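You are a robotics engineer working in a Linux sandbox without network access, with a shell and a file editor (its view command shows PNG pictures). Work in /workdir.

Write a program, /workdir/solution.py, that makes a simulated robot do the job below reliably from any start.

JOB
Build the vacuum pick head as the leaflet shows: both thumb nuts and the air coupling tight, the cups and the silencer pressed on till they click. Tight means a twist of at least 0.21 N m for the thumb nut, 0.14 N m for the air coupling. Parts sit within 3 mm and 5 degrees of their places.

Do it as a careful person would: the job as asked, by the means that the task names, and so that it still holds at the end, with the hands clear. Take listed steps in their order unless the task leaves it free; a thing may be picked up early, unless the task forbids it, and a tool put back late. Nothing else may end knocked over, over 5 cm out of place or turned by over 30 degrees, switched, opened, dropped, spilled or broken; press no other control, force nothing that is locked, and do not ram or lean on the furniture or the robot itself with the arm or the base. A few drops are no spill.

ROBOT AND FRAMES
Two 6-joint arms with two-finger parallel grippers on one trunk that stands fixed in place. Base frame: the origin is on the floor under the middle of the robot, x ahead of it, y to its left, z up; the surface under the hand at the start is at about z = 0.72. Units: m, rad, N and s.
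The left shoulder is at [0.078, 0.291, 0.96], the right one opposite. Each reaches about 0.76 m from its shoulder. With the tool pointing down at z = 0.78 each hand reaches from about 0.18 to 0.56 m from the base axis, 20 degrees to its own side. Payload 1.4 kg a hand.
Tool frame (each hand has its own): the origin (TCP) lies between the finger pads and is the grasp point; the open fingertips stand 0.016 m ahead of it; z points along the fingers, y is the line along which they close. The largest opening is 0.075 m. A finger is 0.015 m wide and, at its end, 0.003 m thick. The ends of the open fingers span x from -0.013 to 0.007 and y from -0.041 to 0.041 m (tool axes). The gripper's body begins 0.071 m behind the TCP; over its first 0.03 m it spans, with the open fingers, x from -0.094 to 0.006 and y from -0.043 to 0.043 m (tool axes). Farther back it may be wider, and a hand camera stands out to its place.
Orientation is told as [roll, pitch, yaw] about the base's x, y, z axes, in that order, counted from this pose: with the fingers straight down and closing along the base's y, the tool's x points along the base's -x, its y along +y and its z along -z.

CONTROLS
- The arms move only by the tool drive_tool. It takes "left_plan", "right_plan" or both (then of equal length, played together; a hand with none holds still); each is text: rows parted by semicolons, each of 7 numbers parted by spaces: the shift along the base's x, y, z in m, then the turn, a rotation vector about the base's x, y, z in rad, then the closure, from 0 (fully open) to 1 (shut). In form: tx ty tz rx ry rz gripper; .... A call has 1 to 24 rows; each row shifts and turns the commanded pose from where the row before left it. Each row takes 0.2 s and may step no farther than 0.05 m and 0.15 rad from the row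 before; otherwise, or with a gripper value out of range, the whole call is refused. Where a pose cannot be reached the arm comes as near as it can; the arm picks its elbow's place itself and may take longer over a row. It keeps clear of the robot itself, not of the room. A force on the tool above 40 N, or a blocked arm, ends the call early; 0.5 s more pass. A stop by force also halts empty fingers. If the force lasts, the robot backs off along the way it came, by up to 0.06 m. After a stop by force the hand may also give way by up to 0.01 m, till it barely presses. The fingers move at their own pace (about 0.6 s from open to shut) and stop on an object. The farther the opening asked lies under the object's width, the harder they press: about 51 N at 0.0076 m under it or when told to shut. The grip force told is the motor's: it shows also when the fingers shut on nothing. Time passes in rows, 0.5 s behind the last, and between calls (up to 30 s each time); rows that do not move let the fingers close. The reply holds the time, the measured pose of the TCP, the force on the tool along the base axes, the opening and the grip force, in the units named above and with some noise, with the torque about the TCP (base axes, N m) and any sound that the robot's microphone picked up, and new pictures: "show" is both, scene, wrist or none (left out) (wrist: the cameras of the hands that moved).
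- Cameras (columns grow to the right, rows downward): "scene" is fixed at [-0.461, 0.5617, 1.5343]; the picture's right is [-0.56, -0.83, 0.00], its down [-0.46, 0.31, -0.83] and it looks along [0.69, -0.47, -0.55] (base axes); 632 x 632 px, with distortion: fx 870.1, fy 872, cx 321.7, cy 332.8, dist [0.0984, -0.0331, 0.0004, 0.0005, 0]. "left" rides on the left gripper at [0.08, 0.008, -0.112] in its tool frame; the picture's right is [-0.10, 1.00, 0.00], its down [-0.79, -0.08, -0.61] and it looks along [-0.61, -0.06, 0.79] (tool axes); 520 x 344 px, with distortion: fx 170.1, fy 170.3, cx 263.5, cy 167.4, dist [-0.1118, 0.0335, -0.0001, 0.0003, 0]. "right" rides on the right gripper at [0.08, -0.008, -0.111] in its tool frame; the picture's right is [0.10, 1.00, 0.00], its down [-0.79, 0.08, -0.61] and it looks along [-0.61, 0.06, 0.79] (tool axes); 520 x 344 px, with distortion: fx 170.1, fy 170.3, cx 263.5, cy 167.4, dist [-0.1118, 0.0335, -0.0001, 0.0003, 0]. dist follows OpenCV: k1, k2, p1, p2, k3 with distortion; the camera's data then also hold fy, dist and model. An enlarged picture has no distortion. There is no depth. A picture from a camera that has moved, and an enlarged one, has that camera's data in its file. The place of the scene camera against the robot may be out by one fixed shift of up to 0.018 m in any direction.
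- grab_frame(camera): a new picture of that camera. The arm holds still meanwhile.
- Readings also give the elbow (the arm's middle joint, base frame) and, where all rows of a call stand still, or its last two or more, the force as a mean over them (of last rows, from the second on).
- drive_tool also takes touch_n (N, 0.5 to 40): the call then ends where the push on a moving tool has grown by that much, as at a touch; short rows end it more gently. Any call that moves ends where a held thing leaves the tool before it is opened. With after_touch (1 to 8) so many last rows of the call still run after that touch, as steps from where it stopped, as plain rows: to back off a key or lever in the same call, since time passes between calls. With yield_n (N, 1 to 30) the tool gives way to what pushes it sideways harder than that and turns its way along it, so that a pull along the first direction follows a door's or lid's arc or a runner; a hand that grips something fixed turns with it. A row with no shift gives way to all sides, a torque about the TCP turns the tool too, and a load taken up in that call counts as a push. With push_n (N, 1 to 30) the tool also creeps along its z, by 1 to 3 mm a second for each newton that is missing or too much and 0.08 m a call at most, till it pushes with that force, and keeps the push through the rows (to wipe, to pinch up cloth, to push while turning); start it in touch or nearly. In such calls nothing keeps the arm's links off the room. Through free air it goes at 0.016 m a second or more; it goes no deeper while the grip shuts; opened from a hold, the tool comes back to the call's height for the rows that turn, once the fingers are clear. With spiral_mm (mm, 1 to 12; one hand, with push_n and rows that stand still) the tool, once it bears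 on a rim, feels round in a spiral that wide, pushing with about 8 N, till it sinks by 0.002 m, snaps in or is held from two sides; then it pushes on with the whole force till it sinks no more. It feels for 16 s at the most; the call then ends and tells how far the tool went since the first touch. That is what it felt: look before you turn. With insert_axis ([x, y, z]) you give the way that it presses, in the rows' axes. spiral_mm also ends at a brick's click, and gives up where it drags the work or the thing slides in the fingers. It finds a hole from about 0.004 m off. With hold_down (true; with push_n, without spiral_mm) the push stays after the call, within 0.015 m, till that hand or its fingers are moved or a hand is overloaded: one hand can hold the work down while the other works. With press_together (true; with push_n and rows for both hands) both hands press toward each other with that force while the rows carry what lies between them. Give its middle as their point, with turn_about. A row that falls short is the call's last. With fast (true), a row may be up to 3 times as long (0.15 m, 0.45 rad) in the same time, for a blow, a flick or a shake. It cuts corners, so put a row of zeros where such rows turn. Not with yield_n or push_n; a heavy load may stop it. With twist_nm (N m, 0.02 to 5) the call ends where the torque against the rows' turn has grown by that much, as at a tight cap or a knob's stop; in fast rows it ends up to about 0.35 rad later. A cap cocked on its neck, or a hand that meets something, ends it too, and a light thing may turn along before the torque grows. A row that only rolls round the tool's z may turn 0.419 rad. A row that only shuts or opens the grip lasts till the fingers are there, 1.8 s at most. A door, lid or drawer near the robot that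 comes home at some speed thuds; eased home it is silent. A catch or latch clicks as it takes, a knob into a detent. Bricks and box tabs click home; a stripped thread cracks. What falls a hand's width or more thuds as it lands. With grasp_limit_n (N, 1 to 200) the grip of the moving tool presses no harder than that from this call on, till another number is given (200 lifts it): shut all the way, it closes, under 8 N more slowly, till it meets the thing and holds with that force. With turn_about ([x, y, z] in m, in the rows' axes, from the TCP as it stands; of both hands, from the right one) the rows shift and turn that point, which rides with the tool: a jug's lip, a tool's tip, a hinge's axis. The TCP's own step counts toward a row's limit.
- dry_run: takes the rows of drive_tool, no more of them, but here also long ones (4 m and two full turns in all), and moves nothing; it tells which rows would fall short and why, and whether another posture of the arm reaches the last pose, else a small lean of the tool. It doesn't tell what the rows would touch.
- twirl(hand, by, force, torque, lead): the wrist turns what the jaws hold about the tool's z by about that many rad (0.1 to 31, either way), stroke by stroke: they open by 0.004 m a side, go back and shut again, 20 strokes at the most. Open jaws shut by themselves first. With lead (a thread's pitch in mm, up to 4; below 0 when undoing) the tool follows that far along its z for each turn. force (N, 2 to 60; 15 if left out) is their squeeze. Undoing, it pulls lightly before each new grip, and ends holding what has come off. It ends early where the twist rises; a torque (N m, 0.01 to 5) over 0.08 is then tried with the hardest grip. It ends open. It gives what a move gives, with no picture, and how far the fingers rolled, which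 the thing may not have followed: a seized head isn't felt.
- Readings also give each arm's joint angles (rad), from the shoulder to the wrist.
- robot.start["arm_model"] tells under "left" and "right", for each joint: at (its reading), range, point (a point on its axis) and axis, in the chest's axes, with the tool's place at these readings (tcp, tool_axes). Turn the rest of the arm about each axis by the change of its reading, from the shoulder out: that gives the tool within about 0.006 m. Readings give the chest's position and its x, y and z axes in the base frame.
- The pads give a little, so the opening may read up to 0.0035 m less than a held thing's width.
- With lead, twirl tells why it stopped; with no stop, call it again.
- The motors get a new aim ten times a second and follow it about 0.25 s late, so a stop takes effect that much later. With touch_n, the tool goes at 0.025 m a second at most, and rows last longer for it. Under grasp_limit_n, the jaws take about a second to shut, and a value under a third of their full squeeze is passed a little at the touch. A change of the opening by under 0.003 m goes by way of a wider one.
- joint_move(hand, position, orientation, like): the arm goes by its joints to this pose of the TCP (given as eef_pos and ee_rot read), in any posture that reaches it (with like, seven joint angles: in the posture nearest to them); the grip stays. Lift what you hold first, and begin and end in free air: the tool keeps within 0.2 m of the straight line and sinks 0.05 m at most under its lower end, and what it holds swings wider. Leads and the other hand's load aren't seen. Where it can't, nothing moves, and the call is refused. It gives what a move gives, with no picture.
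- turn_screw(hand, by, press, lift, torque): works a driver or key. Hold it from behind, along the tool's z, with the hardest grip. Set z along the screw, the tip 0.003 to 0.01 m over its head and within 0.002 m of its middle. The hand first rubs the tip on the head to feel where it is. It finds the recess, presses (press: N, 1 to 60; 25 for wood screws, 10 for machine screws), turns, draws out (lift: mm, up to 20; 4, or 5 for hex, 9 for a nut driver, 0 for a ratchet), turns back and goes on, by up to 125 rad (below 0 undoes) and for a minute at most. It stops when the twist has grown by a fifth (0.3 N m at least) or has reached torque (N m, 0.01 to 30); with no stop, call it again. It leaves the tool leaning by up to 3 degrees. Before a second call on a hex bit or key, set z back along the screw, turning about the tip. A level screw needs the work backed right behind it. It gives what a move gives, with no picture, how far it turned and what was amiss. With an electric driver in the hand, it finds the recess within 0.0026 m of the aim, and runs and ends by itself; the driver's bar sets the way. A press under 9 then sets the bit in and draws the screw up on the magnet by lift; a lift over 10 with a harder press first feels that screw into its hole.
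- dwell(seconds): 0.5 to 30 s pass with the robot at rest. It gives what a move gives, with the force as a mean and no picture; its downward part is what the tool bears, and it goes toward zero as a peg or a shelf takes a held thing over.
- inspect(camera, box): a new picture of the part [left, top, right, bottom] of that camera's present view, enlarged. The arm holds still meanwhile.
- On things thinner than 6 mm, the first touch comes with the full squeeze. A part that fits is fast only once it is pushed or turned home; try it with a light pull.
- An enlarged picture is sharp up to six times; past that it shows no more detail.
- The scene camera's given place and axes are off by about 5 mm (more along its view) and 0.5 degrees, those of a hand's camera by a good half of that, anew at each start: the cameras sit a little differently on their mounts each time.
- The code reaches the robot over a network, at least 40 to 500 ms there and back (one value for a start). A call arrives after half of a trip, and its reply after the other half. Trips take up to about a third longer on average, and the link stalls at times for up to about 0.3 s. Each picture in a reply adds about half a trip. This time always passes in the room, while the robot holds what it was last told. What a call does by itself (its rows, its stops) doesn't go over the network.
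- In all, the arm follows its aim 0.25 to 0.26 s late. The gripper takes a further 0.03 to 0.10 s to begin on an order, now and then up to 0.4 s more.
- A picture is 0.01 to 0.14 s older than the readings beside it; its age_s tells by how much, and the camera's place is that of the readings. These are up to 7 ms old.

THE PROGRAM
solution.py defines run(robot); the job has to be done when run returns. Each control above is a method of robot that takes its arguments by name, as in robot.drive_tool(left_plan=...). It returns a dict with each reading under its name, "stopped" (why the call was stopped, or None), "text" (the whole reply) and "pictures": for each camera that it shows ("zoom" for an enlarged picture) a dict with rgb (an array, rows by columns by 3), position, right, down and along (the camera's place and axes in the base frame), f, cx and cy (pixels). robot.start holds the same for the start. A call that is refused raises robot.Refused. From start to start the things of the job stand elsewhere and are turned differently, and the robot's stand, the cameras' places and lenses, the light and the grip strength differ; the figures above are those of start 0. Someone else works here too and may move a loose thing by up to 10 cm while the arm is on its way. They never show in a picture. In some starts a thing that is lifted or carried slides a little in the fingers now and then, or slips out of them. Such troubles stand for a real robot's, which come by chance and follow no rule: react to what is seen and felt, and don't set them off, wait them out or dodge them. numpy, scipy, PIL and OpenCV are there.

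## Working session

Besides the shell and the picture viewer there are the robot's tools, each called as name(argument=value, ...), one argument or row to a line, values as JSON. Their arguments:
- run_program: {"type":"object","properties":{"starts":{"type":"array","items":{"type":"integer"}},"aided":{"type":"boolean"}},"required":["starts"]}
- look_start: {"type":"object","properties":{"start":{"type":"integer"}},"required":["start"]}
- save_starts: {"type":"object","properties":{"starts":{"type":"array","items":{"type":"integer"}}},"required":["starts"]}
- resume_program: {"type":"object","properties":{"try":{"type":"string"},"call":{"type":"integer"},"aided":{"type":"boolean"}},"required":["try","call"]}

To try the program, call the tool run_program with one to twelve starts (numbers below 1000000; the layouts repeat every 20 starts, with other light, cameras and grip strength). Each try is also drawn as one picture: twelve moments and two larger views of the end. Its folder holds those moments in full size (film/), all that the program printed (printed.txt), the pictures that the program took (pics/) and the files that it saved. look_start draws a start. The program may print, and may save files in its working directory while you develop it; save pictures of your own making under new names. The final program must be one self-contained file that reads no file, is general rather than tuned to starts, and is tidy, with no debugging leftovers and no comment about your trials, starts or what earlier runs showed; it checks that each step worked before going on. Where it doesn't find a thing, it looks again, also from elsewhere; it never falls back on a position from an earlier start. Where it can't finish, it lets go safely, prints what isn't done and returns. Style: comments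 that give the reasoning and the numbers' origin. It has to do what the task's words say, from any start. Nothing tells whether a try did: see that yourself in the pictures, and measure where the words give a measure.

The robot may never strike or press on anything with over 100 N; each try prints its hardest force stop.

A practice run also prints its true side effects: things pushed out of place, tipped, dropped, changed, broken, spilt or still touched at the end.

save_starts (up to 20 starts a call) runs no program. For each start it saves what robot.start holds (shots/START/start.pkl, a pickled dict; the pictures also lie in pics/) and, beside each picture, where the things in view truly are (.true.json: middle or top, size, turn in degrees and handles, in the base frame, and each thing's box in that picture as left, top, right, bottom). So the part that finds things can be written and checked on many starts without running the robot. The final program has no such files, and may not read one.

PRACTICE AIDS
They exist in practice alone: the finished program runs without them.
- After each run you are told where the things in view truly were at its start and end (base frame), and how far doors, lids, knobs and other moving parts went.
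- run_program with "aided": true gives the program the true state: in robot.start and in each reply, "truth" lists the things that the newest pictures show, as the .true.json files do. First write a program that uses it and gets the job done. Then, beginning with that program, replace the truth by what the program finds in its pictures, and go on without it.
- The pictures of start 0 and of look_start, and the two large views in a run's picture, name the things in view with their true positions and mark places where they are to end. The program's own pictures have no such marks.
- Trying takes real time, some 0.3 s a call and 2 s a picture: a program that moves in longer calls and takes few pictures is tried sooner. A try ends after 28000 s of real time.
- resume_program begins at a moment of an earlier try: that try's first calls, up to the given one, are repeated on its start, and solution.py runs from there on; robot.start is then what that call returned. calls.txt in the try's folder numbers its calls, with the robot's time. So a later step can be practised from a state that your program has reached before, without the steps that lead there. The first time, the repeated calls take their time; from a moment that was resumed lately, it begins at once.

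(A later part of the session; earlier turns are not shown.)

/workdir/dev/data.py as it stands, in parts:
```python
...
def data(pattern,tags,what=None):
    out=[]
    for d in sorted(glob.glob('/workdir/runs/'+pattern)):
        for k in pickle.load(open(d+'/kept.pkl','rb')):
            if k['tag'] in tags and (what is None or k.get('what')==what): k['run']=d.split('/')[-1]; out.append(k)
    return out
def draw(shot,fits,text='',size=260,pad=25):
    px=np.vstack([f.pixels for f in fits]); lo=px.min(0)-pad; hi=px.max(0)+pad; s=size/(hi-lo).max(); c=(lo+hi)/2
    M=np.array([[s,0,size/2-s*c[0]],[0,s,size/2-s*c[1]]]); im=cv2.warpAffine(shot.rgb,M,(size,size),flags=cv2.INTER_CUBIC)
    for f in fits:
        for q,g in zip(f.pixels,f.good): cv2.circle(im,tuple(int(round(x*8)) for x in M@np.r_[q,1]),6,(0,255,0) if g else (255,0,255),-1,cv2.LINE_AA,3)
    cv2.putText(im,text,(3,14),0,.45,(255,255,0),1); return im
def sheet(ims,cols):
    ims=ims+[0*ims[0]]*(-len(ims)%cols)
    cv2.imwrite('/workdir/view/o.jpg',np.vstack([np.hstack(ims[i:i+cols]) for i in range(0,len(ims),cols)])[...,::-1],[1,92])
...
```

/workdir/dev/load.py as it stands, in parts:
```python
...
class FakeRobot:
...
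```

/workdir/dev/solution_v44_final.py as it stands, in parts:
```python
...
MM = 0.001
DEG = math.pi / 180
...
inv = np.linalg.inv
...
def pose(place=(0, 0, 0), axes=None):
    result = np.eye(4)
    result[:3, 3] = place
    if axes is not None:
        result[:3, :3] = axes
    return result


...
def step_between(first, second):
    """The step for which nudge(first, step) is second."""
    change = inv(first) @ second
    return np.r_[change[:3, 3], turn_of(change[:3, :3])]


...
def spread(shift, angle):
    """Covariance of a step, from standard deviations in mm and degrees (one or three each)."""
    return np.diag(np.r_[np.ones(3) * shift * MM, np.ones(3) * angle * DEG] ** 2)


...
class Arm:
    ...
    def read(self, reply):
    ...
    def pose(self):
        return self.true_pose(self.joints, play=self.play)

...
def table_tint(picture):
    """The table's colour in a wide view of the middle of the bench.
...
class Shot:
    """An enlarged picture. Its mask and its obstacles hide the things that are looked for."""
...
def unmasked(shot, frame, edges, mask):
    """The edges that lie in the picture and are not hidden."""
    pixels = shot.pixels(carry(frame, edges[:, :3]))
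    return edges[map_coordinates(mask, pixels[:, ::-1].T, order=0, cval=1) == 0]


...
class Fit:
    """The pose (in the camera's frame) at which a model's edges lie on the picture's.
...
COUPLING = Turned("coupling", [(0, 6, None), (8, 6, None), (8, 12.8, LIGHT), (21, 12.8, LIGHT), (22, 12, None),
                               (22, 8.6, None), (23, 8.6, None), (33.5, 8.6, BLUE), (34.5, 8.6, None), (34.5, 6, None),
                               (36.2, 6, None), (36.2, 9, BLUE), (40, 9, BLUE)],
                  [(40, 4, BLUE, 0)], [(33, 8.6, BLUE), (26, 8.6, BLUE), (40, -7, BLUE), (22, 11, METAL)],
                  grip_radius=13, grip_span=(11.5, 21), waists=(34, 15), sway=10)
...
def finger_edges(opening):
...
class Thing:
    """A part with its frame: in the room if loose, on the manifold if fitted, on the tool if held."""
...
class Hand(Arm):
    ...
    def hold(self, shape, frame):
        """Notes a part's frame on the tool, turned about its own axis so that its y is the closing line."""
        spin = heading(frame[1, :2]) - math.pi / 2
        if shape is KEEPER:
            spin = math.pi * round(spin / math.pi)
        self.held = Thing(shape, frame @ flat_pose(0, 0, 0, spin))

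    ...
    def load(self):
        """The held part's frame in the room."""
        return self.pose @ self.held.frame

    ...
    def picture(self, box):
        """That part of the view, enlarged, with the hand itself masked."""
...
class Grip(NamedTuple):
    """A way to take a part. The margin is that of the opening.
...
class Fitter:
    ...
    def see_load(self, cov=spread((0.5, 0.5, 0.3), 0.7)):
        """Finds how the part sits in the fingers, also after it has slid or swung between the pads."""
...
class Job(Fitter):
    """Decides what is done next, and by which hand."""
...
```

View /workdir/view/c.jpg

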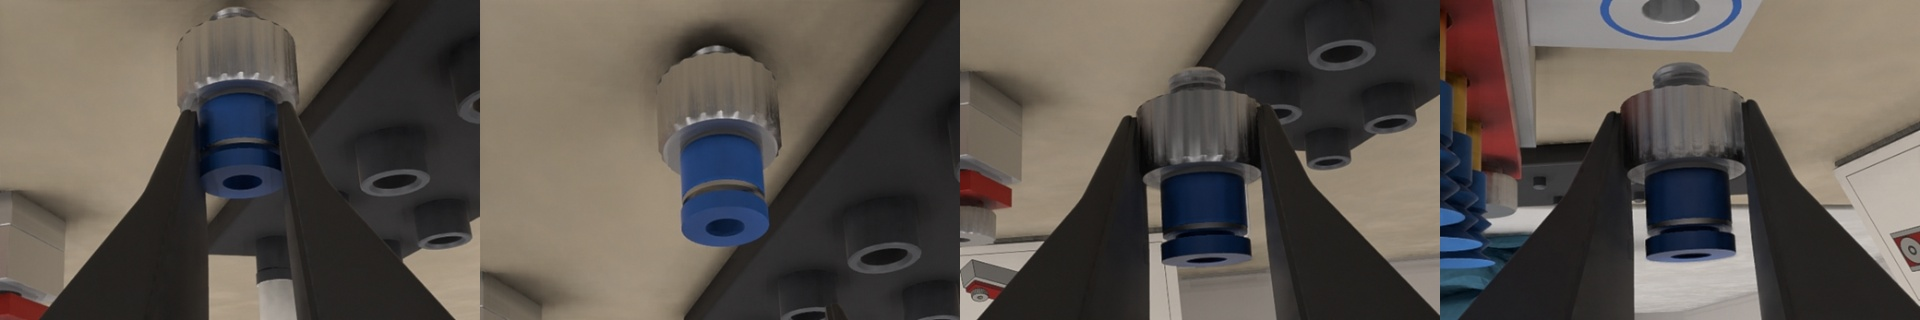

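```bash
cd /workdir && cat dev/load.py | head -50; cat dev/dbg.py | head -70; ls runs/050_start151/pics | head -50 | tr '\n' ' '
```

```text
import glob,pickle
for _f in sorted(glob.glob('/workdir/src/p*.py')):
    exec(compile(open(_f).read(),_f,'exec'))
    if 'p10' in _f: exec(open('/workdir/dev/dbg.py').read())
_G['echo']=1
def kshot(k):
    rgb=k['rgb'] if k['rgb'].ndim==3 else cv2.imdecode(k['rgb'],1)
    s=Shot(dict(rgb=rgb,f=k['f'],cx=k['c'][0],cy=k['c'][1]),k['tint'],k.get('camera'))
    if 'mask' in k: s.mask=k['mask'].copy() if k['mask'].shape==rgb.shape[:2] else cv2.imdecode(k['mask'],0)
    return s
class FakeRobot:
    def __init__(s,i): s.start=pickle.load(open(f'/workdir/shots/{i if i<40 else i%20}/start.pkl','rb'))
import pickle as _pk, os as _os, time as _time
np.set_printoptions(suppress=True, precision=2, linewidth=200)
U6 = np.r_[[1e3] * 3, [1 / DEG] * 3]
_LOG = []; _SHOTS = []; _TRUTH = [None]; _CLOCK = [0.]; _TRACE = []; VERBOSE = [0]; _G = {}; _T0 = _time.process_time()
def _fmt(x): return '%.2f' % x if isinstance(x, (float, np.floating)) else np.array2string(x, precision=3 if np.abs(x).max() < .9 else 1) if isinstance(x, np.ndarray) else str(x)
def SAY(*a):
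    _TRACE.append('[%d %.0fs] ' % (len(_LOG), _CLOCK[0]) + ' '.join(_fmt(x) for x in a))
    if _G.get('echo'): print(_TRACE[-1])
def LOG(arm, name, arguments, reply):
    r = {k: v for k, v in reply.items() if k not in ('pictures', 'text', 'truth')}
    if reply.get('truth'): _TRUTH[0] = reply['truth']
    _CLOCK[0] = reply.get('clock', _CLOCK[0])
    _LOG.append(dict(side=arm.side, name=name, args=arguments, reply=r, q=arm.joints.copy(), cmd=arm.command.copy(), mean=arm.belief.mean.copy()))
    t = [l for l in reply['text'].split('\n') if not l.startswith(('clock', 'left_', 'right_', 'chest', 'truth', 'left joints', 'right joints', 'stops so far'))]
    if name not in ('inspect', 'grab_frame') and (reply['stopped'] or t): SAY('REPLY', arm.side, reply['stopped'], ' | '.join(t)[:300])
def SHOW(tag, shot, fits=(), *a, bad=False):
    SAY(tag, ' '.join('%d/%.2f' % (f.hits, f.share) for f in fits), *a, 'PIC' if bad else '')
    if tag in ('load', 'part', 'seat', 'man', 'lying') and _G.get('keep', 1):
        KEEP(tag, what=a[0], rgb=cv2.imencode('.jpg', shot.rgb, [cv2.IMWRITE_JPEG_QUALITY, 95])[1], f=shot.focal, c=shot.centre, mask=cv2.imencode('.png', shot.mask)[1], tint=shot.tint, camera=shot.camera,
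             frame=fits[0].frame, guess=fits[0].guess, prior=fits[0].prior, share=fits[0].share, fitted=[(t.shape.name, t.frame) for t in _G['job'].bench.fitted])
    if not (bad or VERBOSE[0]): return
    im = cv2.resize(shot.rgb, None, fx=2, fy=2, interpolation=cv2.INTER_CUBIC)
    c = cv2.findContours(shot.mask, cv2.RETR_LIST, cv2.CHAIN_APPROX_NONE)[0]
    cv2.drawContours(im, [x * 2 for x in c], -1, (255, 255, 0), 1)
    for f in fits:
        if hasattr(f, 'pixels'):
            for q, g in zip(f.pixels, f.good): cv2.circle(im, tuple(int(round(x)) for x in (q + .5) * 2 - .5), 1, (0, 255, 0) if g else (255, 0, 255), -1)
    name = 'v%04d_%s' % (len(_LOG), tag); cv2.putText(im, name, (5, 22), 0, .8, (255, 255, 255), 2)
    cv2.imwrite(name + '.jpg', im[..., ::-1], [cv2.IMWRITE_JPEG_QUALITY, 80])
def KEEP(tag, **k): _SHOTS.append(dict(tag=tag, n=len(_LOG), **k))
def KEEP_SURVEY(job, shots):
    _G['surveys'] = _G.get('surveys', 0) + 1
    for s in shots: KEEP('survey%d' % _G['surveys'], rgb=cv2.imencode('.jpg', s.rgb, [cv2.IMWRITE_JPEG_QUALITY, 95])[1], f=s.focal, c=s.centre, mask=cv2.imencode('.png', s.mask)[1], tint=s.tint, camera=s.camera, mean=job.belief.mean.copy(), fitted=[(t.shape.name, t.frame) for t in job.bench.fitted])
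def STOCK(job):
    L = job.bench.loose
    SAY('stock', ' '.join('%s:%d' % (n, sum(t.shape.name == n for t in L)) for n in ('stem', 'keeper', 'nut', 'cup', 'coupling', 'silencer')), 'least %.2f' % min([getattr(t, 'score', 1) for t in L] + [1]), 'lying', [(t.shape.name, t.waist.round(3), t.frame[:3, 2].round(2)) for t in L if not t.stands])
def TRUE(shape, frame, r=.03):
    return [t['centre'] + [t['yaw'], t['tilt']] for t in _TRUTH[0] or [] if (shape.name if shape else 'nut') in t['name'] and norm(np.array(t['centre'][:2]) - frame[:2, 3]) < r][:2]
def DONE(job, place, height):
    m = [t['centre'][:2] + [t['yaw']] for t in _TRUTH[0] or [] if 'manifold' in t['name']]
    SAY('DONE', str(place), height * 1e3, m)
def START(job, robot): _G['job'] = job
def SAVE():
    SAY('cpu', _time.process_time() - _T0)
    open('trace.txt', 'w').write('\n'.join(_TRACE) + '\n')
    _pk.dump(_LOG, open('log.pkl', 'wb'))
    if _SHOTS: _pk.dump(_SHOTS, open('kept.pkl', 'wb'))
def STATE(job, why):
    th = lambda t: t and (t.shape.name, t.frame, t.doubt)
    b = job.bench
    KEEP('state', why=str(why), mean=job.belief.mean.copy(), cov=job.belief.cov.copy(), loose=[th(t) for t in b.loose], fitted=[th(t) for t in b.fitted], trays=b.trays, rest=b.keeper_rest,
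         walls=b.walls.astype('f4'), inland=b.inland.astype('f4'), hand=job.hands.index(job.hand), hands=[(h.eye, h.joints, th(h.held)) for h in job.hands], places=[p.thing and b.fitted.index(p.thing) for p in job.places])
000_left.json 000_left.png 000_right.json 000_right.png 000_scene.json 000_scene.png 004_zoom.json 004_zoom.png 007_zoom.json 007_zoom.png 009_zoom.json 009_zoom.png 011_right.json 011_right.png 014_zoom.json 014_zoom.png 015_zoom.json 015_zoom.png 019_zoom.json 019_zoom.png 023_zoom.json 023_zoom.png 027_zoom.json 027_zoom.png 031_zoom.json 031_zoom.png 035_zoom.json 035_zoom.png 039_zoom.json 039_zoom.png 041_zoom.json 041_zoom.png 044_zoom.json 044_zoom.png 045_left.json 045_left.png 049_zoom.json 049_zoom.png 052_zoom.json 052_zoom.png 056_zoom.json 056_zoom.png 060_zoom.json 060_zoom.png 064_zoom.json 064_zoom.png 068_zoom.json 068_zoom.png 072_zoom.json 072_zoom.png 
```

```bash
cd /workdir && cat > dev/n53.py <<'E'
exec(open('/workdir/dev/data.py').read())
import json
_G['keep']=0
def pic(run,name):
    p=json.load(open(f'/workdir/runs/{run}/pics/{name}.json')); p['rgb']=cv2.imread(f'/workdir/runs/{run}/pics/{name}.png')[...,::-1].copy(); return p
def setup(run):
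    names=sorted(os.path.basename(f)[:-4] for f in glob.glob(f'/workdir/runs/{run}/pics/0*.png'))
    i=[k for k,n in enumerate(names) if n.endswith('_left')][1]
    J=Job(FakeRobot(int(run.split('start')[1]))); h=J.hand=J.hands[1]; _G['job']=J
    h.tint=table_tint(pic(run,names[i])); ps=[pic(run,n) for n in names[i-3:i]]
    shot=Shot({**ps[0],'rgb':np.max([p['rgb'] for p in ps],0)},h.tint,h.camera); e=finger_edges(34*MM)
    fit=Fit(shot,inv(h.eye),spread(3,.3),lambda f:unmasked(shot,f,e,shot.mask),(24,16,10,6,4,3,2,2)); print('eye',fit.share); h.eye=inv(fit.frame)
    return J,h
import os
os.chdir('/tmp')
ims=[]
for run,n,op,leans in (('050_start151','823',18,(24,32)),('050_start151','832',18,(24,32)),('050_start151','841',18,(24,32)),('050_start151','860',25.5,(32,40)),('050_start149','862',25.5,(32,40)),('050_start149','859',25.5,(32,40))):
    J,h=setup(run)
    h.opening=op*MM; h.call=lambda name,**k:{'pictures':{'zoom':pic(run,n+'_zoom')}}
    for lean in leans:
        th=Thing(COUPLING,pose((.5,0,.73))); h.hold(COUPLING,inv(Grip(lean*DEG).pose(th,0))@th.frame)
        def SHOW(tag,shot,fits,*a,bad=0): print(run,n,lean,fits[0].hits,fits[0].share,*a); ims.append(draw(shot,fits,'%s %d %.2f'%(n,lean,fits[0].share),320))
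        bf=best_fit
        def best_fit(fits):
            print('   ',' '.join('%.2f'%f.share for f in fits)); b=bf(fits); print('   ',step_between(h.load,b.place)*U6); _G['b']=b; return b
        _G['b']=None
        try: J.see_load(spread((0.7, 0.7, 0.5), 1.5))
        except Trouble as t: print(t)
        best_fit=bf
        if _G['b']: ims[-1]=draw(h.picture(0),[_G['b']],'%s %d free %.2f'%(n,lean,_G['b'].share),320)
sheet(ims,6)
E
python3 dev/n53.py
```

```text
eye 1.0
    0.17 0.28 0.55 0.62 0.44 0.20 0.29 0.56 0.61 0.33 0.28 0.38 0.58 0.62 0.40
    [ -1.11   0.24 -13.81  -0.05  -2.43  -0.02]
050_start151 823 24 18 0.2647058823529412 coupling [ 1.15  0.03  0.72 -0.12  1.71  0.  ]
the coupling is not seen properly in the left hand
    0.25 0.31 0.58 0.60 0.36 0.19 0.23 0.57 0.58 0.39 0.20 0.33 0.60 0.52 0.31
    [ -5.14   0.73 -11.66   2.    19.4    1.24]
050_start151 823 32 18 0.21176470588235294 coupling [ 0.78 -0.62  0.72 -0.14  1.35 -0.  ]
the coupling is not seen properly in the left hand
eye 1.0
    0.41 0.41 0.37 0.62 0.48 0.35 0.34 0.34 0.63 0.45 0.29 0.36 0.61 0.64 0.36
    [ -0.67  -0.16 -13.61  -1.04  -2.92  -0.45]
050_start151 832 24 18 0.23076923076923078 coupling [-0.14  0.06 -0.18  0.14 -0.97  0.  ]
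the coupling is not seen properly in the left hand
    0.28 0.35 0.61 0.64 0.39 0.32 0.40 0.46 0.63 0.44 0.24 0.36 0.63 0.63 0.57
    [  3.03  -0.15 -12.74  -0.97 -10.77  -0.6 ]
050_start151 832 32 22 0.27848101265822783 coupling [ 0.25  0.03  0.18 -0.08  0.2  -0.  ]
the coupling is not seen properly in the left hand
eye 1.0
    0.48 0.30 0.56 0.60 0.42 0.50 0.31 0.57 0.60 0.37 0.44 0.27 0.59 0.60 0.32
    [ -1.     0.09 -13.81  -0.12  -2.05  -0.05]
050_start151 841 24 28 0.3146067415730337 coupling [0.4  0.14 0.1  1.22 0.81 0.01]
the coupling is not seen properly in the left hand
    0.49 0.32 0.55 0.59 0.32 0.35 0.28 0.53 0.58 0.46 0.53 0.52 0.58 0.36 0.41
    [  2.75   0.12 -12.98  -0.03  -9.93  -0.  ]
050_start151 841 32 26 0.2736842105263158 coupling [ 0.04  0.26 -0.59  1.58  0.6  -0.05]
the coupling is not seen properly in the left hand
eye 1.0
    0.95 0.23 0.20 0.95 0.43 0.24 0.95 0.41 0.24
    [-0.33 -0.15  0.55  0.07  9.12  0.04]
050_start151 860 32 116 0.9508196721311475 coupling [-0.33 -0.15  0.55  0.07  9.12  0.04]
    0.95 0.38 0.38 0.30 0.27 0.95 0.44 0.25 0.19 0.29 0.95 0.23 0.24 0.28 0.29
    [ 1.28 -0.15  1.35  0.07  1.13  0.05]
050_start151 860 40 116 0.9508196721311475 coupling [ 1.28 -0.15  1.35  0.07  1.13  0.05]
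eye 1.0
    0.44 0.36 0.18 0.17 0.33 0.47 0.35 0.23 0.22 0.30 0.45 0.42 0.19 0.16 0.21
    [  6.67  -0.39   6.58  -0.29 -29.6   -0.18]
050_start149 862 32 31 0.26495726495726496 coupling [ 0.41  0.01  1.04 -1.06  1.82  0.  ]
the coupling is not seen properly in the left hand
    0.42 0.43 0.20 0.24 0.25 0.47 0.24 0.16 0.21 0.12 0.32 0.34 0.18 0.09 0.34
    [-5.82  1.08  3.57  1.77  4.91  1.48]
050_start149 862 40 64 0.5 coupling [-0.36 -0.25  0.73  0.26  5.27 -0.  ]
eye 1.0
    0.86 0.43 0.30 0.12 0.18 0.86 0.36 0.42 0.37 0.37 0.86 0.43 0.29 0.17 0.26
    [-1.25 -0.27  1.18 -0.05  9.92 -0.03]
050_start149 859 32 107 0.856 coupling [-1.25 -0.27  1.18 -0.05  9.92 -0.03]
050_start149 859 40 110 0.88 coupling [ 0.46 -0.28  1.81 -0.04  1.77 -0.  ]
```

View /workdir/view/o.jpg

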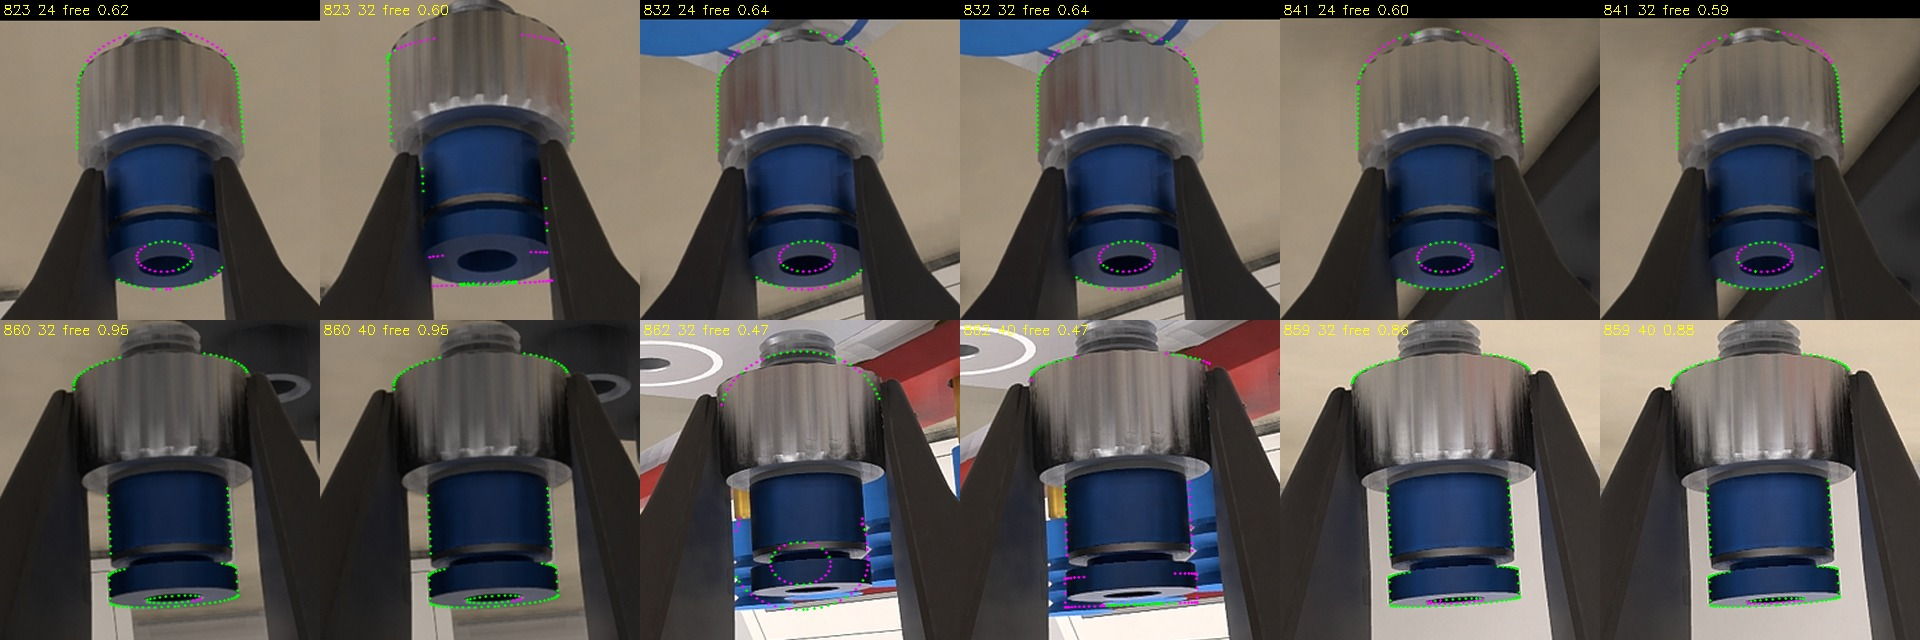

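run_program(
  starts=[152,153,154,155,156,157,158,159,161,166,169,171],
)

```text
start 152: the program ran to its end; ended at 1947 s after 1163 calls; force stops 0; side effects: none; picture: runs/051_start152/film.png
truly, at the start (base frame, m): vacuum manifold middle [0.58, 0.037, 0.749], turned -101.0 degrees; brass stem middle [0.399, 0.354, 0.759], turned -100.0 degrees; brass stem middle [0.378, 0.319, 0.759], turned -40.0 degrees; brass stem middle [0.448, 0.345, 0.759], turned -100.0 degrees; brass stem middle [0.439, 0.295, 0.759], turned -100.0 degrees; brass stem middle [0.497, 0.336, 0.759], turned -100.0 degrees; brass stem middle [0.488, 0.286, 0.759], turned -100.0 degrees; keeper plate middle [0.42, -0.003, 0.74], turned -82.0 degrees; suction cup middle [0.401, -0.214, 0.744], turned -68.0 degrees; suction cup middle [0.373, -0.243, 0.744], turned -120.0 degrees; suction cup middle [0.441, -0.224, 0.744], turned -120.0 degrees; suction cup middle [0.416, -0.268, 0.744], turned -120.0 degrees; suction cup middle [0.484, -0.249, 0.744], turned -120.0 degrees; suction cup middle [0.459, -0.293, 0.744], turned -120.0 degrees; thumb nut middle [0.528, -0.274, 0.739], turned -120.0 degrees; thumb nut middle [0.503, -0.318, 0.739], turned -120.0 degrees
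truly, at the end (base frame, m): vacuum manifold middle [0.542, 0.038, 0.749], turned -101.0 degrees; brass stem middle [0.558, -0.014, 0.761], turned -142.0 degrees; brass stem middle [0.552, -0.045, 0.761], turned -79.0 degrees; brass stem middle [0.57, 0.049, 0.761], turned -134.0 degrees; brass stem middle [0.564, 0.017, 0.761], turned -129.0 degrees; brass stem middle [0.582, 0.111, 0.761], turned -125.0 degrees; brass stem middle [0.576, 0.08, 0.761], turned -122.0 degrees; keeper plate middle [0.568, 0.032, 0.762], turned -101.0 degrees; suction cup middle [0.582, 0.111, 0.792], turned -31.0 degrees; suction cup middle [0.576, 0.08, 0.792], turned -72.0 degrees; suction cup middle [0.564, 0.017, 0.792], turned -100.0 degrees; suction cup middle [0.57, 0.049, 0.792], turned -91.0 degrees; suction cup middle [0.552, -0.045, 0.792], turned -90.0 degrees; suction cup middle [0.558, -0.014, 0.792], turned -82.0 degrees; thumb nut middle [0.544, -0.091, 0.773], turned -139.0 degrees; thumb nut middle [0.591, 0.157, 0.773], turned -84.0 degrees
Not yet: no silencer is found within reach.
The pick head is built.

start 153: the program ran to its end; ended at 1530 s after 888 calls; force stops 0; side effects: none; picture: runs/051_start153/film.png
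truly, at the start (base frame, m): vacuum manifold middle [0.478, 0.029, 0.749], turned 86.0 degrees; brass stem middle [0.352, 0.302, 0.759], turned -59.0 degrees; brass stem middle [0.378, 0.259, 0.759], turned -59.0 degrees; brass stem middle [0.395, 0.328, 0.759], turned -59.0 degrees; brass stem middle [0.42, 0.285, 0.759], turned -59.0 degrees; brass stem middle [0.437, 0.354, 0.759], turned -59.0 degrees; brass stem middle [0.47, 0.325, 0.759], turned -36.0 degrees; keeper plate middle [0.288, 0.002, 0.74], turned -86.0 degrees; suction cup middle [0.381, -0.188, 0.744], turned -106.0 degrees; suction cup middle [0.367, -0.236, 0.744], turned -106.0 degrees; suction cup middle [0.441, -0.226, 0.741], turned -131.0 degrees; suction cup middle [0.415, -0.25, 0.744], turned -106.0 degrees; suction cup middle [0.477, -0.215, 0.744], turned -106.0 degrees; suction cup middle [0.463, -0.263, 0.744], turned -106.0 degrees; thumb nut middle [0.525, -0.229, 0.739], turned -106.0 degrees; thumb nut middle [0.512, -0.277, 0.739], turned -106.0 degrees
truly, at the end (base frame, m): vacuum manifold middle [0.476, 0.029, 0.749], turned 85.0 degrees; brass stem middle [0.443, -0.048, 0.761], turned -105.0 degrees; brass stem middle [0.446, -0.016, 0.761], turned 10.0 degrees; brass stem middle [0.449, 0.016, 0.761], turned -102.0 degrees; brass stem middle [0.452, 0.048, 0.761], turned -50.0 degrees; brass stem middle [0.455, 0.079, 0.761], turned -100.0 degrees; brass stem middle [0.458, 0.111, 0.761], turned -77.0 degrees; keeper plate middle [0.451, 0.032, 0.762], turned -96.0 degrees; suction cup middle [0.455, 0.079, 0.792], turned -73.0 degrees; suction cup middle [0.458, 0.111, 0.792], turned -70.0 degrees; suction cup middle [0.443, -0.048, 0.792], turned 21.0 degrees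; suction cup middle [0.452, 0.048, 0.792], turned -62.0 degrees; suction cup middle [0.446, -0.016, 0.792], turned -161.0 degrees; suction cup middle [0.449, 0.016, 0.792], turned -161.0 degrees; thumb nut middle [0.439, -0.094, 0.773], turned -75.0 degrees; thumb nut middle [0.462, 0.157, 0.773], turned -98.0 degrees
The pick head is built.

start 154: the program ran to its end; ended at 1908 s after 1025 calls; force stops 0; side effects: none; picture: runs/051_start154/film.png
truly, at the start (base frame, m): vacuum manifold middle [0.503, -0.056, 0.749], turned 98.0 degrees; brass stem middle [0.476, 0.29, 0.759], turned -118.0 degrees; brass stem middle [0.521, 0.191, 0.759], turned -18.0 degrees; brass stem middle [0.53, 0.252, 0.759], turned 11.0 degrees; brass stem middle [0.497, 0.222, 0.759], turned -118.0 degrees; brass stem middle [0.557, 0.217, 0.759], turned 93.0 degrees; brass stem middle [0.549, 0.176, 0.759], turned 62.0 degrees; keeper plate middle [0.372, 0.016, 0.74], turned -94.0 degrees; suction cup middle [0.447, -0.256, 0.744], turned -102.0 degrees; suction cup middle [0.437, -0.305, 0.744], turned -102.0 degrees; suction cup middle [0.496, -0.267, 0.744], turned -102.0 degrees; suction cup middle [0.486, -0.316, 0.744], turned -102.0 degrees; suction cup middle [0.545, -0.277, 0.744], turned -102.0 degrees; suction cup middle [0.534, -0.326, 0.744], turned -102.0 degrees; thumb nut middle [0.594, -0.287, 0.739], turned -102.0 degrees; thumb nut middle [0.583, -0.336, 0.739], turned -102.0 degrees
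truly, at the end (base frame, m): vacuum manifold middle [0.503, -0.056, 0.749], turned 96.0 degrees; brass stem middle [0.485, -0.138, 0.761], turned -165.0 degrees; brass stem middle [0.475, -0.043, 0.761], turned -37.0 degrees; brass stem middle [0.479, -0.075, 0.761], turned -29.0 degrees; brass stem middle [0.482, -0.106, 0.761], turned -154.0 degrees; brass stem middle [0.471, -0.011, 0.761], turned 63.0 degrees; brass stem middle [0.467, 0.021, 0.761], turned -19.0 degrees; keeper plate middle [0.476, -0.058, 0.762], turned -84.0 degrees; suction cup middle [0.471, -0.011, 0.792], turned -152.0 degrees; suction cup middle [0.467, 0.021, 0.792], turned -62.0 degrees; suction cup middle [0.479, -0.075, 0.792], turned -147.0 degrees; suction cup middle [0.475, -0.043, 0.792], turned -148.0 degrees; suction cup middle [0.482, -0.106, 0.792], turned -93.0 degrees; suction cup middle [0.485, -0.138, 0.792], turned -169.0 degrees; thumb nut middle [0.462, 0.067, 0.773], turned -98.0 degrees; thumb nut middle [0.491, -0.184, 0.773], turned -68.0 degrees
Not yet: the nut has slipped out of the right hand.
The pick head is built.

start 155: the program ran to its end; ended at 1752 s after 1000 calls; force stops 0; side effects: none; picture: runs/051_start155/film.png
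truly, at the start (base frame, m): vacuum manifold middle [0.488, -0.062, 0.749], turned -94.0 degrees; brass stem middle [0.43, 0.246, 0.759], turned -105.0 degrees; brass stem middle [0.417, 0.198, 0.759], turned -105.0 degrees; brass stem middle [0.478, 0.233, 0.759], turned -105.0 degrees; brass stem middle [0.465, 0.185, 0.759], turned -105.0 degrees; brass stem middle [0.526, 0.22, 0.759], turned -105.0 degrees; brass stem middle [0.513, 0.171, 0.759], turned -105.0 degrees; keeper plate middle [0.363, -0.042, 0.74], turned -88.0 degrees; suction cup middle [0.389, -0.281, 0.744], turned -96.0 degrees; suction cup middle [0.384, -0.33, 0.744], turned -96.0 degrees; suction cup middle [0.439, -0.286, 0.744], turned -96.0 degrees; suction cup middle [0.434, -0.335, 0.744], turned -96.0 degrees; suction cup middle [0.489, -0.291, 0.744], turned -96.0 degrees; suction cup middle [0.483, -0.341, 0.744], turned -96.0 degrees; thumb nut middle [0.538, -0.296, 0.739], turned -96.0 degrees; thumb nut middle [0.533, -0.346, 0.739], turned -96.0 degrees
truly, at the end (base frame, m): vacuum manifold middle [0.488, -0.063, 0.749], turned -94.0 degrees; brass stem middle [0.508, -0.144, 0.761], turned -145.0 degrees; brass stem middle [0.51, -0.112, 0.761], turned -133.0 degrees; brass stem middle [0.513, -0.08, 0.761], turned -138.0 degrees; brass stem middle [0.515, -0.049, 0.761], turned -128.0 degrees; brass stem middle [0.519, 0.015, 0.761], turned -130.0 degrees; brass stem middle [0.517, -0.017, 0.761], turned -125.0 degrees; keeper plate middle [0.513, -0.065, 0.762], turned -94.0 degrees; suction cup middle [0.517, -0.017, 0.792], turned -47.0 degrees; suction cup middle [0.519, 0.015, 0.792], turned -55.0 degrees; suction cup middle [0.513, -0.08, 0.792], turned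 -162.0 degrees; suction cup middle [0.515, -0.049, 0.792], turned -31.0 degrees; suction cup middle [0.508, -0.144, 0.792], turned -145.0 degrees; suction cup middle [0.51, -0.112, 0.792], turned -147.0 degrees; thumb nut middle [0.505, -0.19, 0.773], turned -121.0 degrees; thumb nut middle [0.523, 0.061, 0.773], turned -89.0 degrees
Not yet: the keeper has slipped out of the right hand.
The pick head is built.

start 156: the program ran to its end; ended at 1677 s after 855 calls; force stops 0; side effects: none; picture: runs/051_start156/film.png
truly, at the start (base frame, m): vacuum manifold middle [0.466, 0.006, 0.749], turned -76.0 degrees; brass stem middle [0.372, 0.268, 0.759], turned -92.0 degrees; brass stem middle [0.37, 0.218, 0.759], turned -92.0 degrees; brass stem middle [0.422, 0.266, 0.759], turned -92.0 degrees; brass stem middle [0.42, 0.216, 0.759], turned -92.0 degrees; brass stem middle [0.472, 0.264, 0.759], turned -92.0 degrees; brass stem middle [0.47, 0.214, 0.759], turned -92.0 degrees; keeper plate middle [0.275, -0.032, 0.74], turned -101.0 degrees; suction cup middle [0.368, -0.271, 0.744], turned -77.0 degrees; suction cup middle [0.38, -0.319, 0.744], turned -77.0 degrees; suction cup middle [0.417, -0.259, 0.744], turned -77.0 degrees; suction cup middle [0.428, -0.308, 0.744], turned -77.0 degrees; suction cup middle [0.466, -0.248, 0.744], turned -77.0 degrees; suction cup middle [0.477, -0.296, 0.744], turned -77.0 degrees; thumb nut middle [0.514, -0.236, 0.739], turned -77.0 degrees; thumb nut middle [0.526, -0.285, 0.739], turned -77.0 degrees
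truly, at the end (base frame, m): vacuum manifold middle [0.467, 0.007, 0.749], turned -76.0 degrees; brass stem middle [0.511, -0.064, 0.761], turned -126.0 degrees; brass stem middle [0.504, -0.033, 0.761], turned -116.0 degrees; brass stem middle [0.496, -0.002, 0.761], turned -123.0 degrees; brass stem middle [0.488, 0.029, 0.761], turned -21.0 degrees; brass stem middle [0.481, 0.06, 0.761], turned -59.0 degrees; brass stem middle [0.473, 0.091, 0.761], turned -98.0 degrees; keeper plate middle [0.492, 0.014, 0.762], turned -77.0 degrees; suction cup middle [0.473, 0.091, 0.792], turned -38.0 degrees; suction cup middle [0.481, 0.06, 0.792], turned -12.0 degrees; suction cup middle [0.488, 0.029, 0.792], turned -15.0 degrees; suction cup middle [0.496, -0.002, 0.792], turned -11.0 degrees; suction cup middle [0.504, -0.033, 0.792], turned -72.0 degrees; suction cup middle [0.511, -0.064, 0.792], turned -50.0 degrees; thumb nut middle [0.462, 0.136, 0.773], turned -73.0 degrees; thumb nut middle [0.522, -0.109, 0.773], turned -94.0 degrees
The pick head is built.

start 157: the program ran to its end; ended at 1450 s after 861 calls; force stops 0; side effects: none; picture: runs/051_start157/film.png
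truly, at the start (base frame, m): vacuum manifold middle [0.508, -0.034, 0.749], turned 94.0 degrees; brass stem middle [0.362, 0.368, 0.759], turned -122.0 degrees; brass stem middle [0.335, 0.325, 0.759], turned -122.0 degrees; brass stem middle [0.404, 0.341, 0.759], turned -122.0 degrees; brass stem middle [0.378, 0.299, 0.759], turned -122.0 degrees; brass stem middle [0.447, 0.314, 0.759], turned -122.0 degrees; brass stem middle [0.42, 0.272, 0.759], turned -122.0 degrees; keeper plate middle [0.382, -0.078, 0.74], turned -74.0 degrees; suction cup middle [0.404, -0.261, 0.744], turned -90.0 degrees; suction cup middle [0.404, -0.311, 0.744], turned -90.0 degrees; suction cup middle [0.454, -0.261, 0.744], turned -90.0 degrees; suction cup middle [0.454, -0.311, 0.744], turned -90.0 degrees; suction cup middle [0.504, -0.261, 0.744], turned -90.0 degrees; suction cup middle [0.504, -0.311, 0.744], turned -90.0 degrees; thumb nut middle [0.554, -0.262, 0.739], turned -90.0 degrees; thumb nut middle [0.554, -0.312, 0.739], turned -90.0 degrees
truly, at the end (base frame, m): vacuum manifold middle [0.489, -0.031, 0.749], turned 95.0 degrees; brass stem middle [0.468, -0.082, 0.761], turned -178.0 degrees; brass stem middle [0.471, -0.114, 0.761], turned -174.0 degrees; brass stem middle [0.461, -0.018, 0.761], turned -169.0 degrees; brass stem middle [0.465, -0.05, 0.761], turned -163.0 degrees; brass stem middle [0.455, 0.045, 0.761], turned -158.0 degrees; brass stem middle [0.458, 0.014, 0.761], turned -64.0 degrees; keeper plate middle [0.464, -0.035, 0.762], turned -85.0 degrees; suction cup middle [0.458, 0.014, 0.792], turned -29.0 degrees; suction cup middle [0.456, 0.045, 0.792], turned -48.0 degrees; suction cup middle [0.465, -0.05, 0.792], turned -135.0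 degrees; suction cup middle [0.461, -0.018, 0.792], turned 17.0 degrees; suction cup middle [0.471, -0.114, 0.792], turned -131.0 degrees; suction cup middle [0.468, -0.082, 0.792], turned -1.0 degrees; thumb nut middle [0.475, -0.159, 0.773], turned -114.0 degrees; thumb nut middle [0.452, 0.092, 0.773], turned -80.0 degrees
The pick head is built.

start 158: the program ran to its end; ended at 1492 s after 835 calls; force stops 0; side effects: none; picture: runs/051_start158/film.png
truly, at the start (base frame, m): vacuum manifold middle [0.471, 0.092, 0.749], turned -107.0 degrees; brass stem middle [0.311, 0.349, 0.759], turned -86.0 degrees; brass stem middle [0.314, 0.299, 0.759], turned -86.0 degrees; brass stem middle [0.361, 0.353, 0.759], turned -86.0 degrees; brass stem middle [0.364, 0.303, 0.759], turned -86.0 degrees; brass stem middle [0.411, 0.356, 0.759], turned -86.0 degrees; brass stem middle [0.414, 0.306, 0.759], turned -86.0 degrees; keeper plate middle [0.31, 0.1, 0.74], turned -85.0 degrees; suction cup middle [0.313, -0.188, 0.744], turned -88.0 degrees; suction cup middle [0.314, -0.238, 0.744], turned -88.0 degrees; suction cup middle [0.371, -0.179, 0.744], turned 91.0 degrees; suction cup middle [0.364, -0.236, 0.744], turned -88.0 degrees; suction cup middle [0.413, -0.185, 0.744], turned -88.0 degrees; suction cup middle [0.414, -0.235, 0.744], turned -88.0 degrees; thumb nut middle [0.462, -0.183, 0.739], turned -88.0 degrees; thumb nut middle [0.464, -0.233, 0.739], turned -88.0 degrees
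truly, at the end (base frame, m): vacuum manifold middle [0.471, 0.093, 0.749], turned -106.0 degrees; brass stem middle [0.483, 0.039, 0.761], turned -140.0 degrees; brass stem middle [0.474, 0.009, 0.761], turned 148.0 degrees; brass stem middle [0.501, 0.1, 0.761], turned -122.0 degrees; brass stem middle [0.492, 0.07, 0.761], turned -116.0 degrees; brass stem middle [0.519, 0.162, 0.761], turned -114.0 degrees; brass stem middle [0.51, 0.131, 0.761], turned -108.0 degrees; keeper plate middle [0.496, 0.086, 0.762], turned -106.0 degrees; suction cup middle [0.519, 0.162, 0.792], turned -41.0 degrees; suction cup middle [0.492, 0.07, 0.792], turned -91.0 degrees; suction cup middle [0.501, 0.1, 0.792], turned 113.0 degrees; suction cup middle [0.51, 0.131, 0.792], turned -55.0 degrees; suction cup middle [0.474, 0.009, 0.792], turned -58.0 degrees; suction cup middle [0.483, 0.039, 0.792], turned -59.0 degrees; thumb nut middle [0.532, 0.206, 0.773], turned -75.0 degrees; thumb nut middle [0.461, -0.036, 0.773], turned -100.0 degrees
The pick head is built.

start 159: the program ran to its end; ended at 1733 s after 954 calls; force stops 0; side effects: none; picture: runs/051_start159/film.png
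truly, at the start (base frame, m): vacuum manifold middle [0.522, 0.06, 0.749], turned -91.0 degrees; brass stem middle [0.445, 0.307, 0.759], turned -87.0 degrees; brass stem middle [0.447, 0.257, 0.759], turned -87.0 degrees; brass stem middle [0.494, 0.31, 0.759], turned -87.0 degrees; brass stem middle [0.463, 0.151, 0.729], turned -105.0 degrees; brass stem middle [0.544, 0.313, 0.759], turned -87.0 degrees; brass stem middle [0.547, 0.263, 0.759], turned -87.0 degrees; keeper plate middle [0.36, 0.109, 0.74], turned -98.0 degrees; suction cup middle [0.329, -0.213, 0.744], turned -114.0 degrees; suction cup middle [0.308, -0.259, 0.744], turned -114.0 degrees; suction cup middle [0.374, -0.233, 0.744], turned -114.0 degrees; suction cup middle [0.354, -0.279, 0.744], turned -114.0 degrees; suction cup middle [0.42, -0.253, 0.744], turned -114.0 degrees; suction cup middle [0.394, -0.285, 0.744], turned -153.0 degrees; thumb nut middle [0.466, -0.274, 0.739], turned -114.0 degrees; thumb nut middle [0.445, -0.319, 0.739], turned -114.0 degrees
truly, at the end (base frame, m): vacuum manifold middle [0.521, 0.061, 0.749], turned -92.0 degrees; brass stem middle [0.543, -0.019, 0.761], turned -123.0 degrees; brass stem middle [0.544, 0.012, 0.761], turned -111.0 degrees; brass stem middle [0.546, 0.044, 0.761], turned -118.0 degrees; brass stem middle [0.55, 0.14, 0.761], turned -13.0 degrees; brass stem middle [0.547, 0.076, 0.761], turned -115.0 degrees; brass stem middle [0.548, 0.109, 0.761], turned -106.0 degrees; keeper plate middle [0.546, 0.06, 0.762], turned -92.0 degrees; suction cup middle [0.55, 0.14, 0.792], turned -69.0 degrees; suction cup middle [0.543, -0.019, 0.792], turned -112.0 degrees; suction cup middle [0.548, 0.108, 0.792], turned -85.0 degrees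; suction cup middle [0.547, 0.076, 0.792], turned -79.0 degrees; suction cup middle [0.544, 0.012, 0.792], turned -77.0 degrees; suction cup middle [0.546, 0.044, 0.792], turned -99.0 degrees; thumb nut middle [0.542, -0.066, 0.773], turned -130.0 degrees; thumb nut middle [0.551, 0.186, 0.773], turned -147.0 degrees
The pick head is built.

start 161: the program ran to its end; ended at 1577 s after 924 calls; force stops 0; side effects: none; picture: runs/051_start161/film.png
truly, at the start (base frame, m): vacuum manifold middle [0.562, -0.06, 0.749], turned -79.0 degrees; brass stem middle [0.381, 0.243, 0.759], turned -106.0 degrees; brass stem middle [0.368, 0.194, 0.759], turned -106.0 degrees; brass stem middle [0.43, 0.229, 0.759], turned -106.0 degrees; brass stem middle [0.428, 0.192, 0.759], turned -140.0 degrees; brass stem middle [0.478, 0.215, 0.759], turned -106.0 degrees; brass stem middle [0.464, 0.167, 0.759], turned -106.0 degrees; keeper plate middle [0.411, -0.079, 0.74], turned -105.0 degrees; suction cup middle [0.437, -0.312, 0.744], turned -77.0 degrees; suction cup middle [0.448, -0.361, 0.744], turned -77.0 degrees; suction cup middle [0.485, -0.301, 0.744], turned -77.0 degrees; suction cup middle [0.496, -0.35, 0.744], turned -77.0 degrees; suction cup middle [0.534, -0.29, 0.744], turned -77.0 degrees; suction cup middle [0.545, -0.338, 0.744], turned -77.0 degrees; thumb nut middle [0.583, -0.279, 0.739], turned -77.0 degrees; thumb nut middle [0.594, -0.327, 0.739], turned -77.0 degrees
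truly, at the end (base frame, m): vacuum manifold middle [0.529, -0.062, 0.749], turned -70.0 degrees; brass stem middle [0.559, -0.068, 0.761], turned -134.0 degrees; brass stem middle [0.581, -0.128, 0.761], turned -146.0 degrees; brass stem middle [0.547, -0.038, 0.761], turned -131.0 degrees; brass stem middle [0.57, -0.098, 0.761], turned -173.0 degrees; brass stem middle [0.524, 0.022, 0.761], turned -128.0 degrees; brass stem middle [0.536, -0.008, 0.761], turned -122.0 degrees; keeper plate middle [0.552, -0.053, 0.762], turned -69.0 degrees; suction cup middle [0.524, 0.022, 0.792], turned -40.0 degrees; suction cup middle [0.536, -0.008, 0.792], turned -36.0 degrees; suction cup middle [0.547, -0.038, 0.792], turned -47.0 degrees; suction cup middle [0.559, -0.068, 0.792], turned -46.0 degrees; suction cup middle [0.581, -0.128, 0.792], turned -57.0 degrees; suction cup middle [0.57, -0.098, 0.792], turned -50.0 degrees; thumb nut middle [0.509, 0.065, 0.773], turned -77.0 degrees; thumb nut middle [0.597, -0.171, 0.773], turned -104.0 degrees
The pick head is built.

start 166: the program ran to its end; ended at 1746 s after 968 calls; force stops 0; side effects: none; picture: runs/051_start166/film.png
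truly, at the start (base frame, m): vacuum manifold middle [0.516, -0.057, 0.749], turned 85.0 degrees; brass stem middle [0.366, 0.24, 0.759], turned -108.0 degrees; brass stem middle [0.351, 0.192, 0.759], turned -108.0 degrees; brass stem middle [0.414, 0.224, 0.759], turned -108.0 degrees; brass stem middle [0.449, 0.189, 0.74], turned -75.0 degrees; brass stem middle [0.461, 0.209, 0.759], turned -108.0 degrees; brass stem middle [0.446, 0.161, 0.759], turned -108.0 degrees; keeper plate middle [0.416, -0.042, 0.74], turned -89.0 degrees; suction cup middle [0.43, -0.273, 0.744], turned -92.0 degrees; suction cup middle [0.429, -0.323, 0.744], turned -92.0 degrees; suction cup middle [0.48, -0.274, 0.744], turned -92.0 degrees; suction cup middle [0.479, -0.324, 0.744], turned -92.0 degrees; suction cup middle [0.53, -0.276, 0.744], turned -92.0 degrees; suction cup middle [0.529, -0.326, 0.744], turned -92.0 degrees; thumb nut middle [0.58, -0.277, 0.739], turned -92.0 degrees; thumb nut middle [0.579, -0.327, 0.739], turned -92.0 degrees
truly, at the end (base frame, m): vacuum manifold middle [0.516, -0.056, 0.749], turned 85.0 degrees; brass stem middle [0.483, -0.133, 0.761], turned -144.0 degrees; brass stem middle [0.485, -0.101, 0.761], turned -131.0 degrees; brass stem middle [0.488, -0.069, 0.761], turned -139.0 degrees; brass stem middle [0.497, 0.026, 0.761], turned 42.0 degrees; brass stem middle [0.494, -0.006, 0.761], turned -132.0 degrees; brass stem middle [0.491, -0.038, 0.761], turned -127.0 degrees; keeper plate middle [0.49, -0.054, 0.762], turned -95.0 degrees; suction cup middle [0.494, -0.006, 0.792], turned -41.0 degrees; suction cup middle [0.497, 0.026, 0.792], turned -50.0 degrees; suction cup middle [0.491, -0.038, 0.792], turned -144.0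 degrees; suction cup middle [0.488, -0.069, 0.792], turned -4.0 degrees; suction cup middle [0.483, -0.133, 0.792], turned -142.0 degrees; suction cup middle [0.485, -0.101, 0.792], turned -2.0 degrees; thumb nut middle [0.501, 0.072, 0.773], turned -91.0 degrees; thumb nut middle [0.479, -0.179, 0.773], turned -110.0 degrees
The pick head is built.

start 169: the program ran to its end; ended at 1654 s after 1026 calls; force stops 0; side effects: none; picture: runs/051_start169/film.png
truly, at the start (base frame, m): vacuum manifold middle [0.526, -0.011, 0.749], turned -71.0 degrees; brass stem middle [0.533, 0.27, 0.759], turned -88.0 degrees; brass stem middle [0.535, 0.221, 0.759], turned -88.0 degrees; brass stem middle [0.583, 0.273, 0.759], turned -88.0 degrees; brass stem middle [0.585, 0.223, 0.759], turned -88.0 degrees; brass stem middle [0.633, 0.275, 0.759], turned -88.0 degrees; brass stem middle [0.635, 0.225, 0.759], turned -88.0 degrees; keeper plate middle [0.376, 0.063, 0.74], turned -78.0 degrees; suction cup middle [0.373, -0.295, 0.744], turned -83.0 degrees; suction cup middle [0.379, -0.345, 0.744], turned -83.0 degrees; suction cup middle [0.423, -0.289, 0.744], turned -83.0 degrees; suction cup middle [0.429, -0.339, 0.744], turned -83.0 degrees; suction cup middle [0.473, -0.283, 0.744], turned -83.0 degrees; suction cup middle [0.479, -0.333, 0.744], turned -83.0 degrees; thumb nut middle [0.522, -0.277, 0.739], turned -83.0 degrees; thumb nut middle [0.528, -0.327, 0.739], turned -83.0 degrees
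truly, at the end (base frame, m): vacuum manifold middle [0.508, -0.012, 0.749], turned -75.0 degrees; brass stem middle [0.554, -0.082, 0.761], turned -123.0 degrees; brass stem middle [0.546, -0.051, 0.761], turned -117.0 degrees; brass stem middle [0.537, -0.02, 0.761], turned -120.0 degrees; brass stem middle [0.529, 0.011, 0.761], turned -113.0 degrees; brass stem middle [0.521, 0.041, 0.761], turned -117.0 degrees; brass stem middle [0.513, 0.073, 0.761], turned -109.0 degrees; keeper plate middle [0.533, -0.004, 0.762], turned -75.0 degrees; suction cup middle [0.513, 0.073, 0.792], turned -42.0 degrees; suction cup middle [0.521, 0.041, 0.792], turned -7.0 degrees; suction cup middle [0.529, 0.011, 0.792], turned -60.0 degrees; suction cup middle [0.537, -0.02, 0.792], turned -56.0 degrees; suction cup middle [0.546, -0.051, 0.792], turned -66.0 degrees; suction cup middle [0.554, -0.082, 0.792], turned -64.0 degrees; thumb nut middle [0.501, 0.117, 0.773], turned -79.0 degrees; thumb nut middle [0.566, -0.127, 0.773], turned -99.0 degrees
The pick head is built.

start 171: the program ran to its end; ended at 1878 s after 1106 calls; force stops 0; side effects: none; picture: runs/051_start171/film.png
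truly, at the start (base frame, m): vacuum manifold middle [0.583, 0.031, 0.749], turned 111.0 degrees; brass stem middle [0.454, 0.363, 0.759], turned -120.0 degrees; brass stem middle [0.428, 0.32, 0.759], turned -120.0 degrees; brass stem middle [0.497, 0.338, 0.759], turned -120.0 degrees; brass stem middle [0.472, 0.295, 0.759], turned -120.0 degrees; brass stem middle [0.54, 0.313, 0.759], turned -120.0 degrees; brass stem middle [0.495, 0.265, 0.759], turned -106.0 degrees; keeper plate middle [0.425, 0.023, 0.74], turned -89.0 degrees; suction cup middle [0.519, -0.27, 0.744], turned -73.0 degrees; suction cup middle [0.533, -0.318, 0.744], turned -73.0 degrees; suction cup middle [0.567, -0.256, 0.744], turned -73.0 degrees; suction cup middle [0.581, -0.304, 0.744], turned -73.0 degrees; suction cup middle [0.615, -0.241, 0.744], turned -73.0 degrees; suction cup middle [0.629, -0.289, 0.744], turned -73.0 degrees; thumb nut middle [0.663, -0.227, 0.739], turned -73.0 degrees; thumb nut middle [0.677, -0.275, 0.739], turned -73.0 degrees
truly, at the end (base frame, m): vacuum manifold middle [0.553, 0.019, 0.749], turned 94.0 degrees; brass stem middle [0.53, -0.03, 0.761], turned -165.0 degrees; brass stem middle [0.532, -0.062, 0.761], turned -161.0 degrees; brass stem middle [0.523, 0.065, 0.761], turned -153.0 degrees; brass stem middle [0.528, 0.001, 0.761], turned -152.0 degrees; brass stem middle [0.521, 0.098, 0.761], turned -146.0 degrees; brass stem middle [0.526, 0.034, 0.761], turned -133.0 degrees; keeper plate middle [0.527, 0.018, 0.762], turned -86.0 degrees; suction cup middle [0.521, 0.098, 0.792], turned -34.0 degrees; suction cup middle [0.523, 0.065, 0.792], turned -32.0 degrees; suction cup middle [0.526, 0.034, 0.792], turned -31.0 degrees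; suction cup middle [0.528, 0.001, 0.792], turned -29.0 degrees; suction cup middle [0.53, -0.03, 0.792], turned -17.0 degrees; suction cup middle [0.532, -0.062, 0.792], turned -18.0 degrees; thumb nut middle [0.518, 0.143, 0.773], turned -70.0 degrees; thumb nut middle [0.535, -0.108, 0.773], turned -90.0 degrees
The pick head is built.
```

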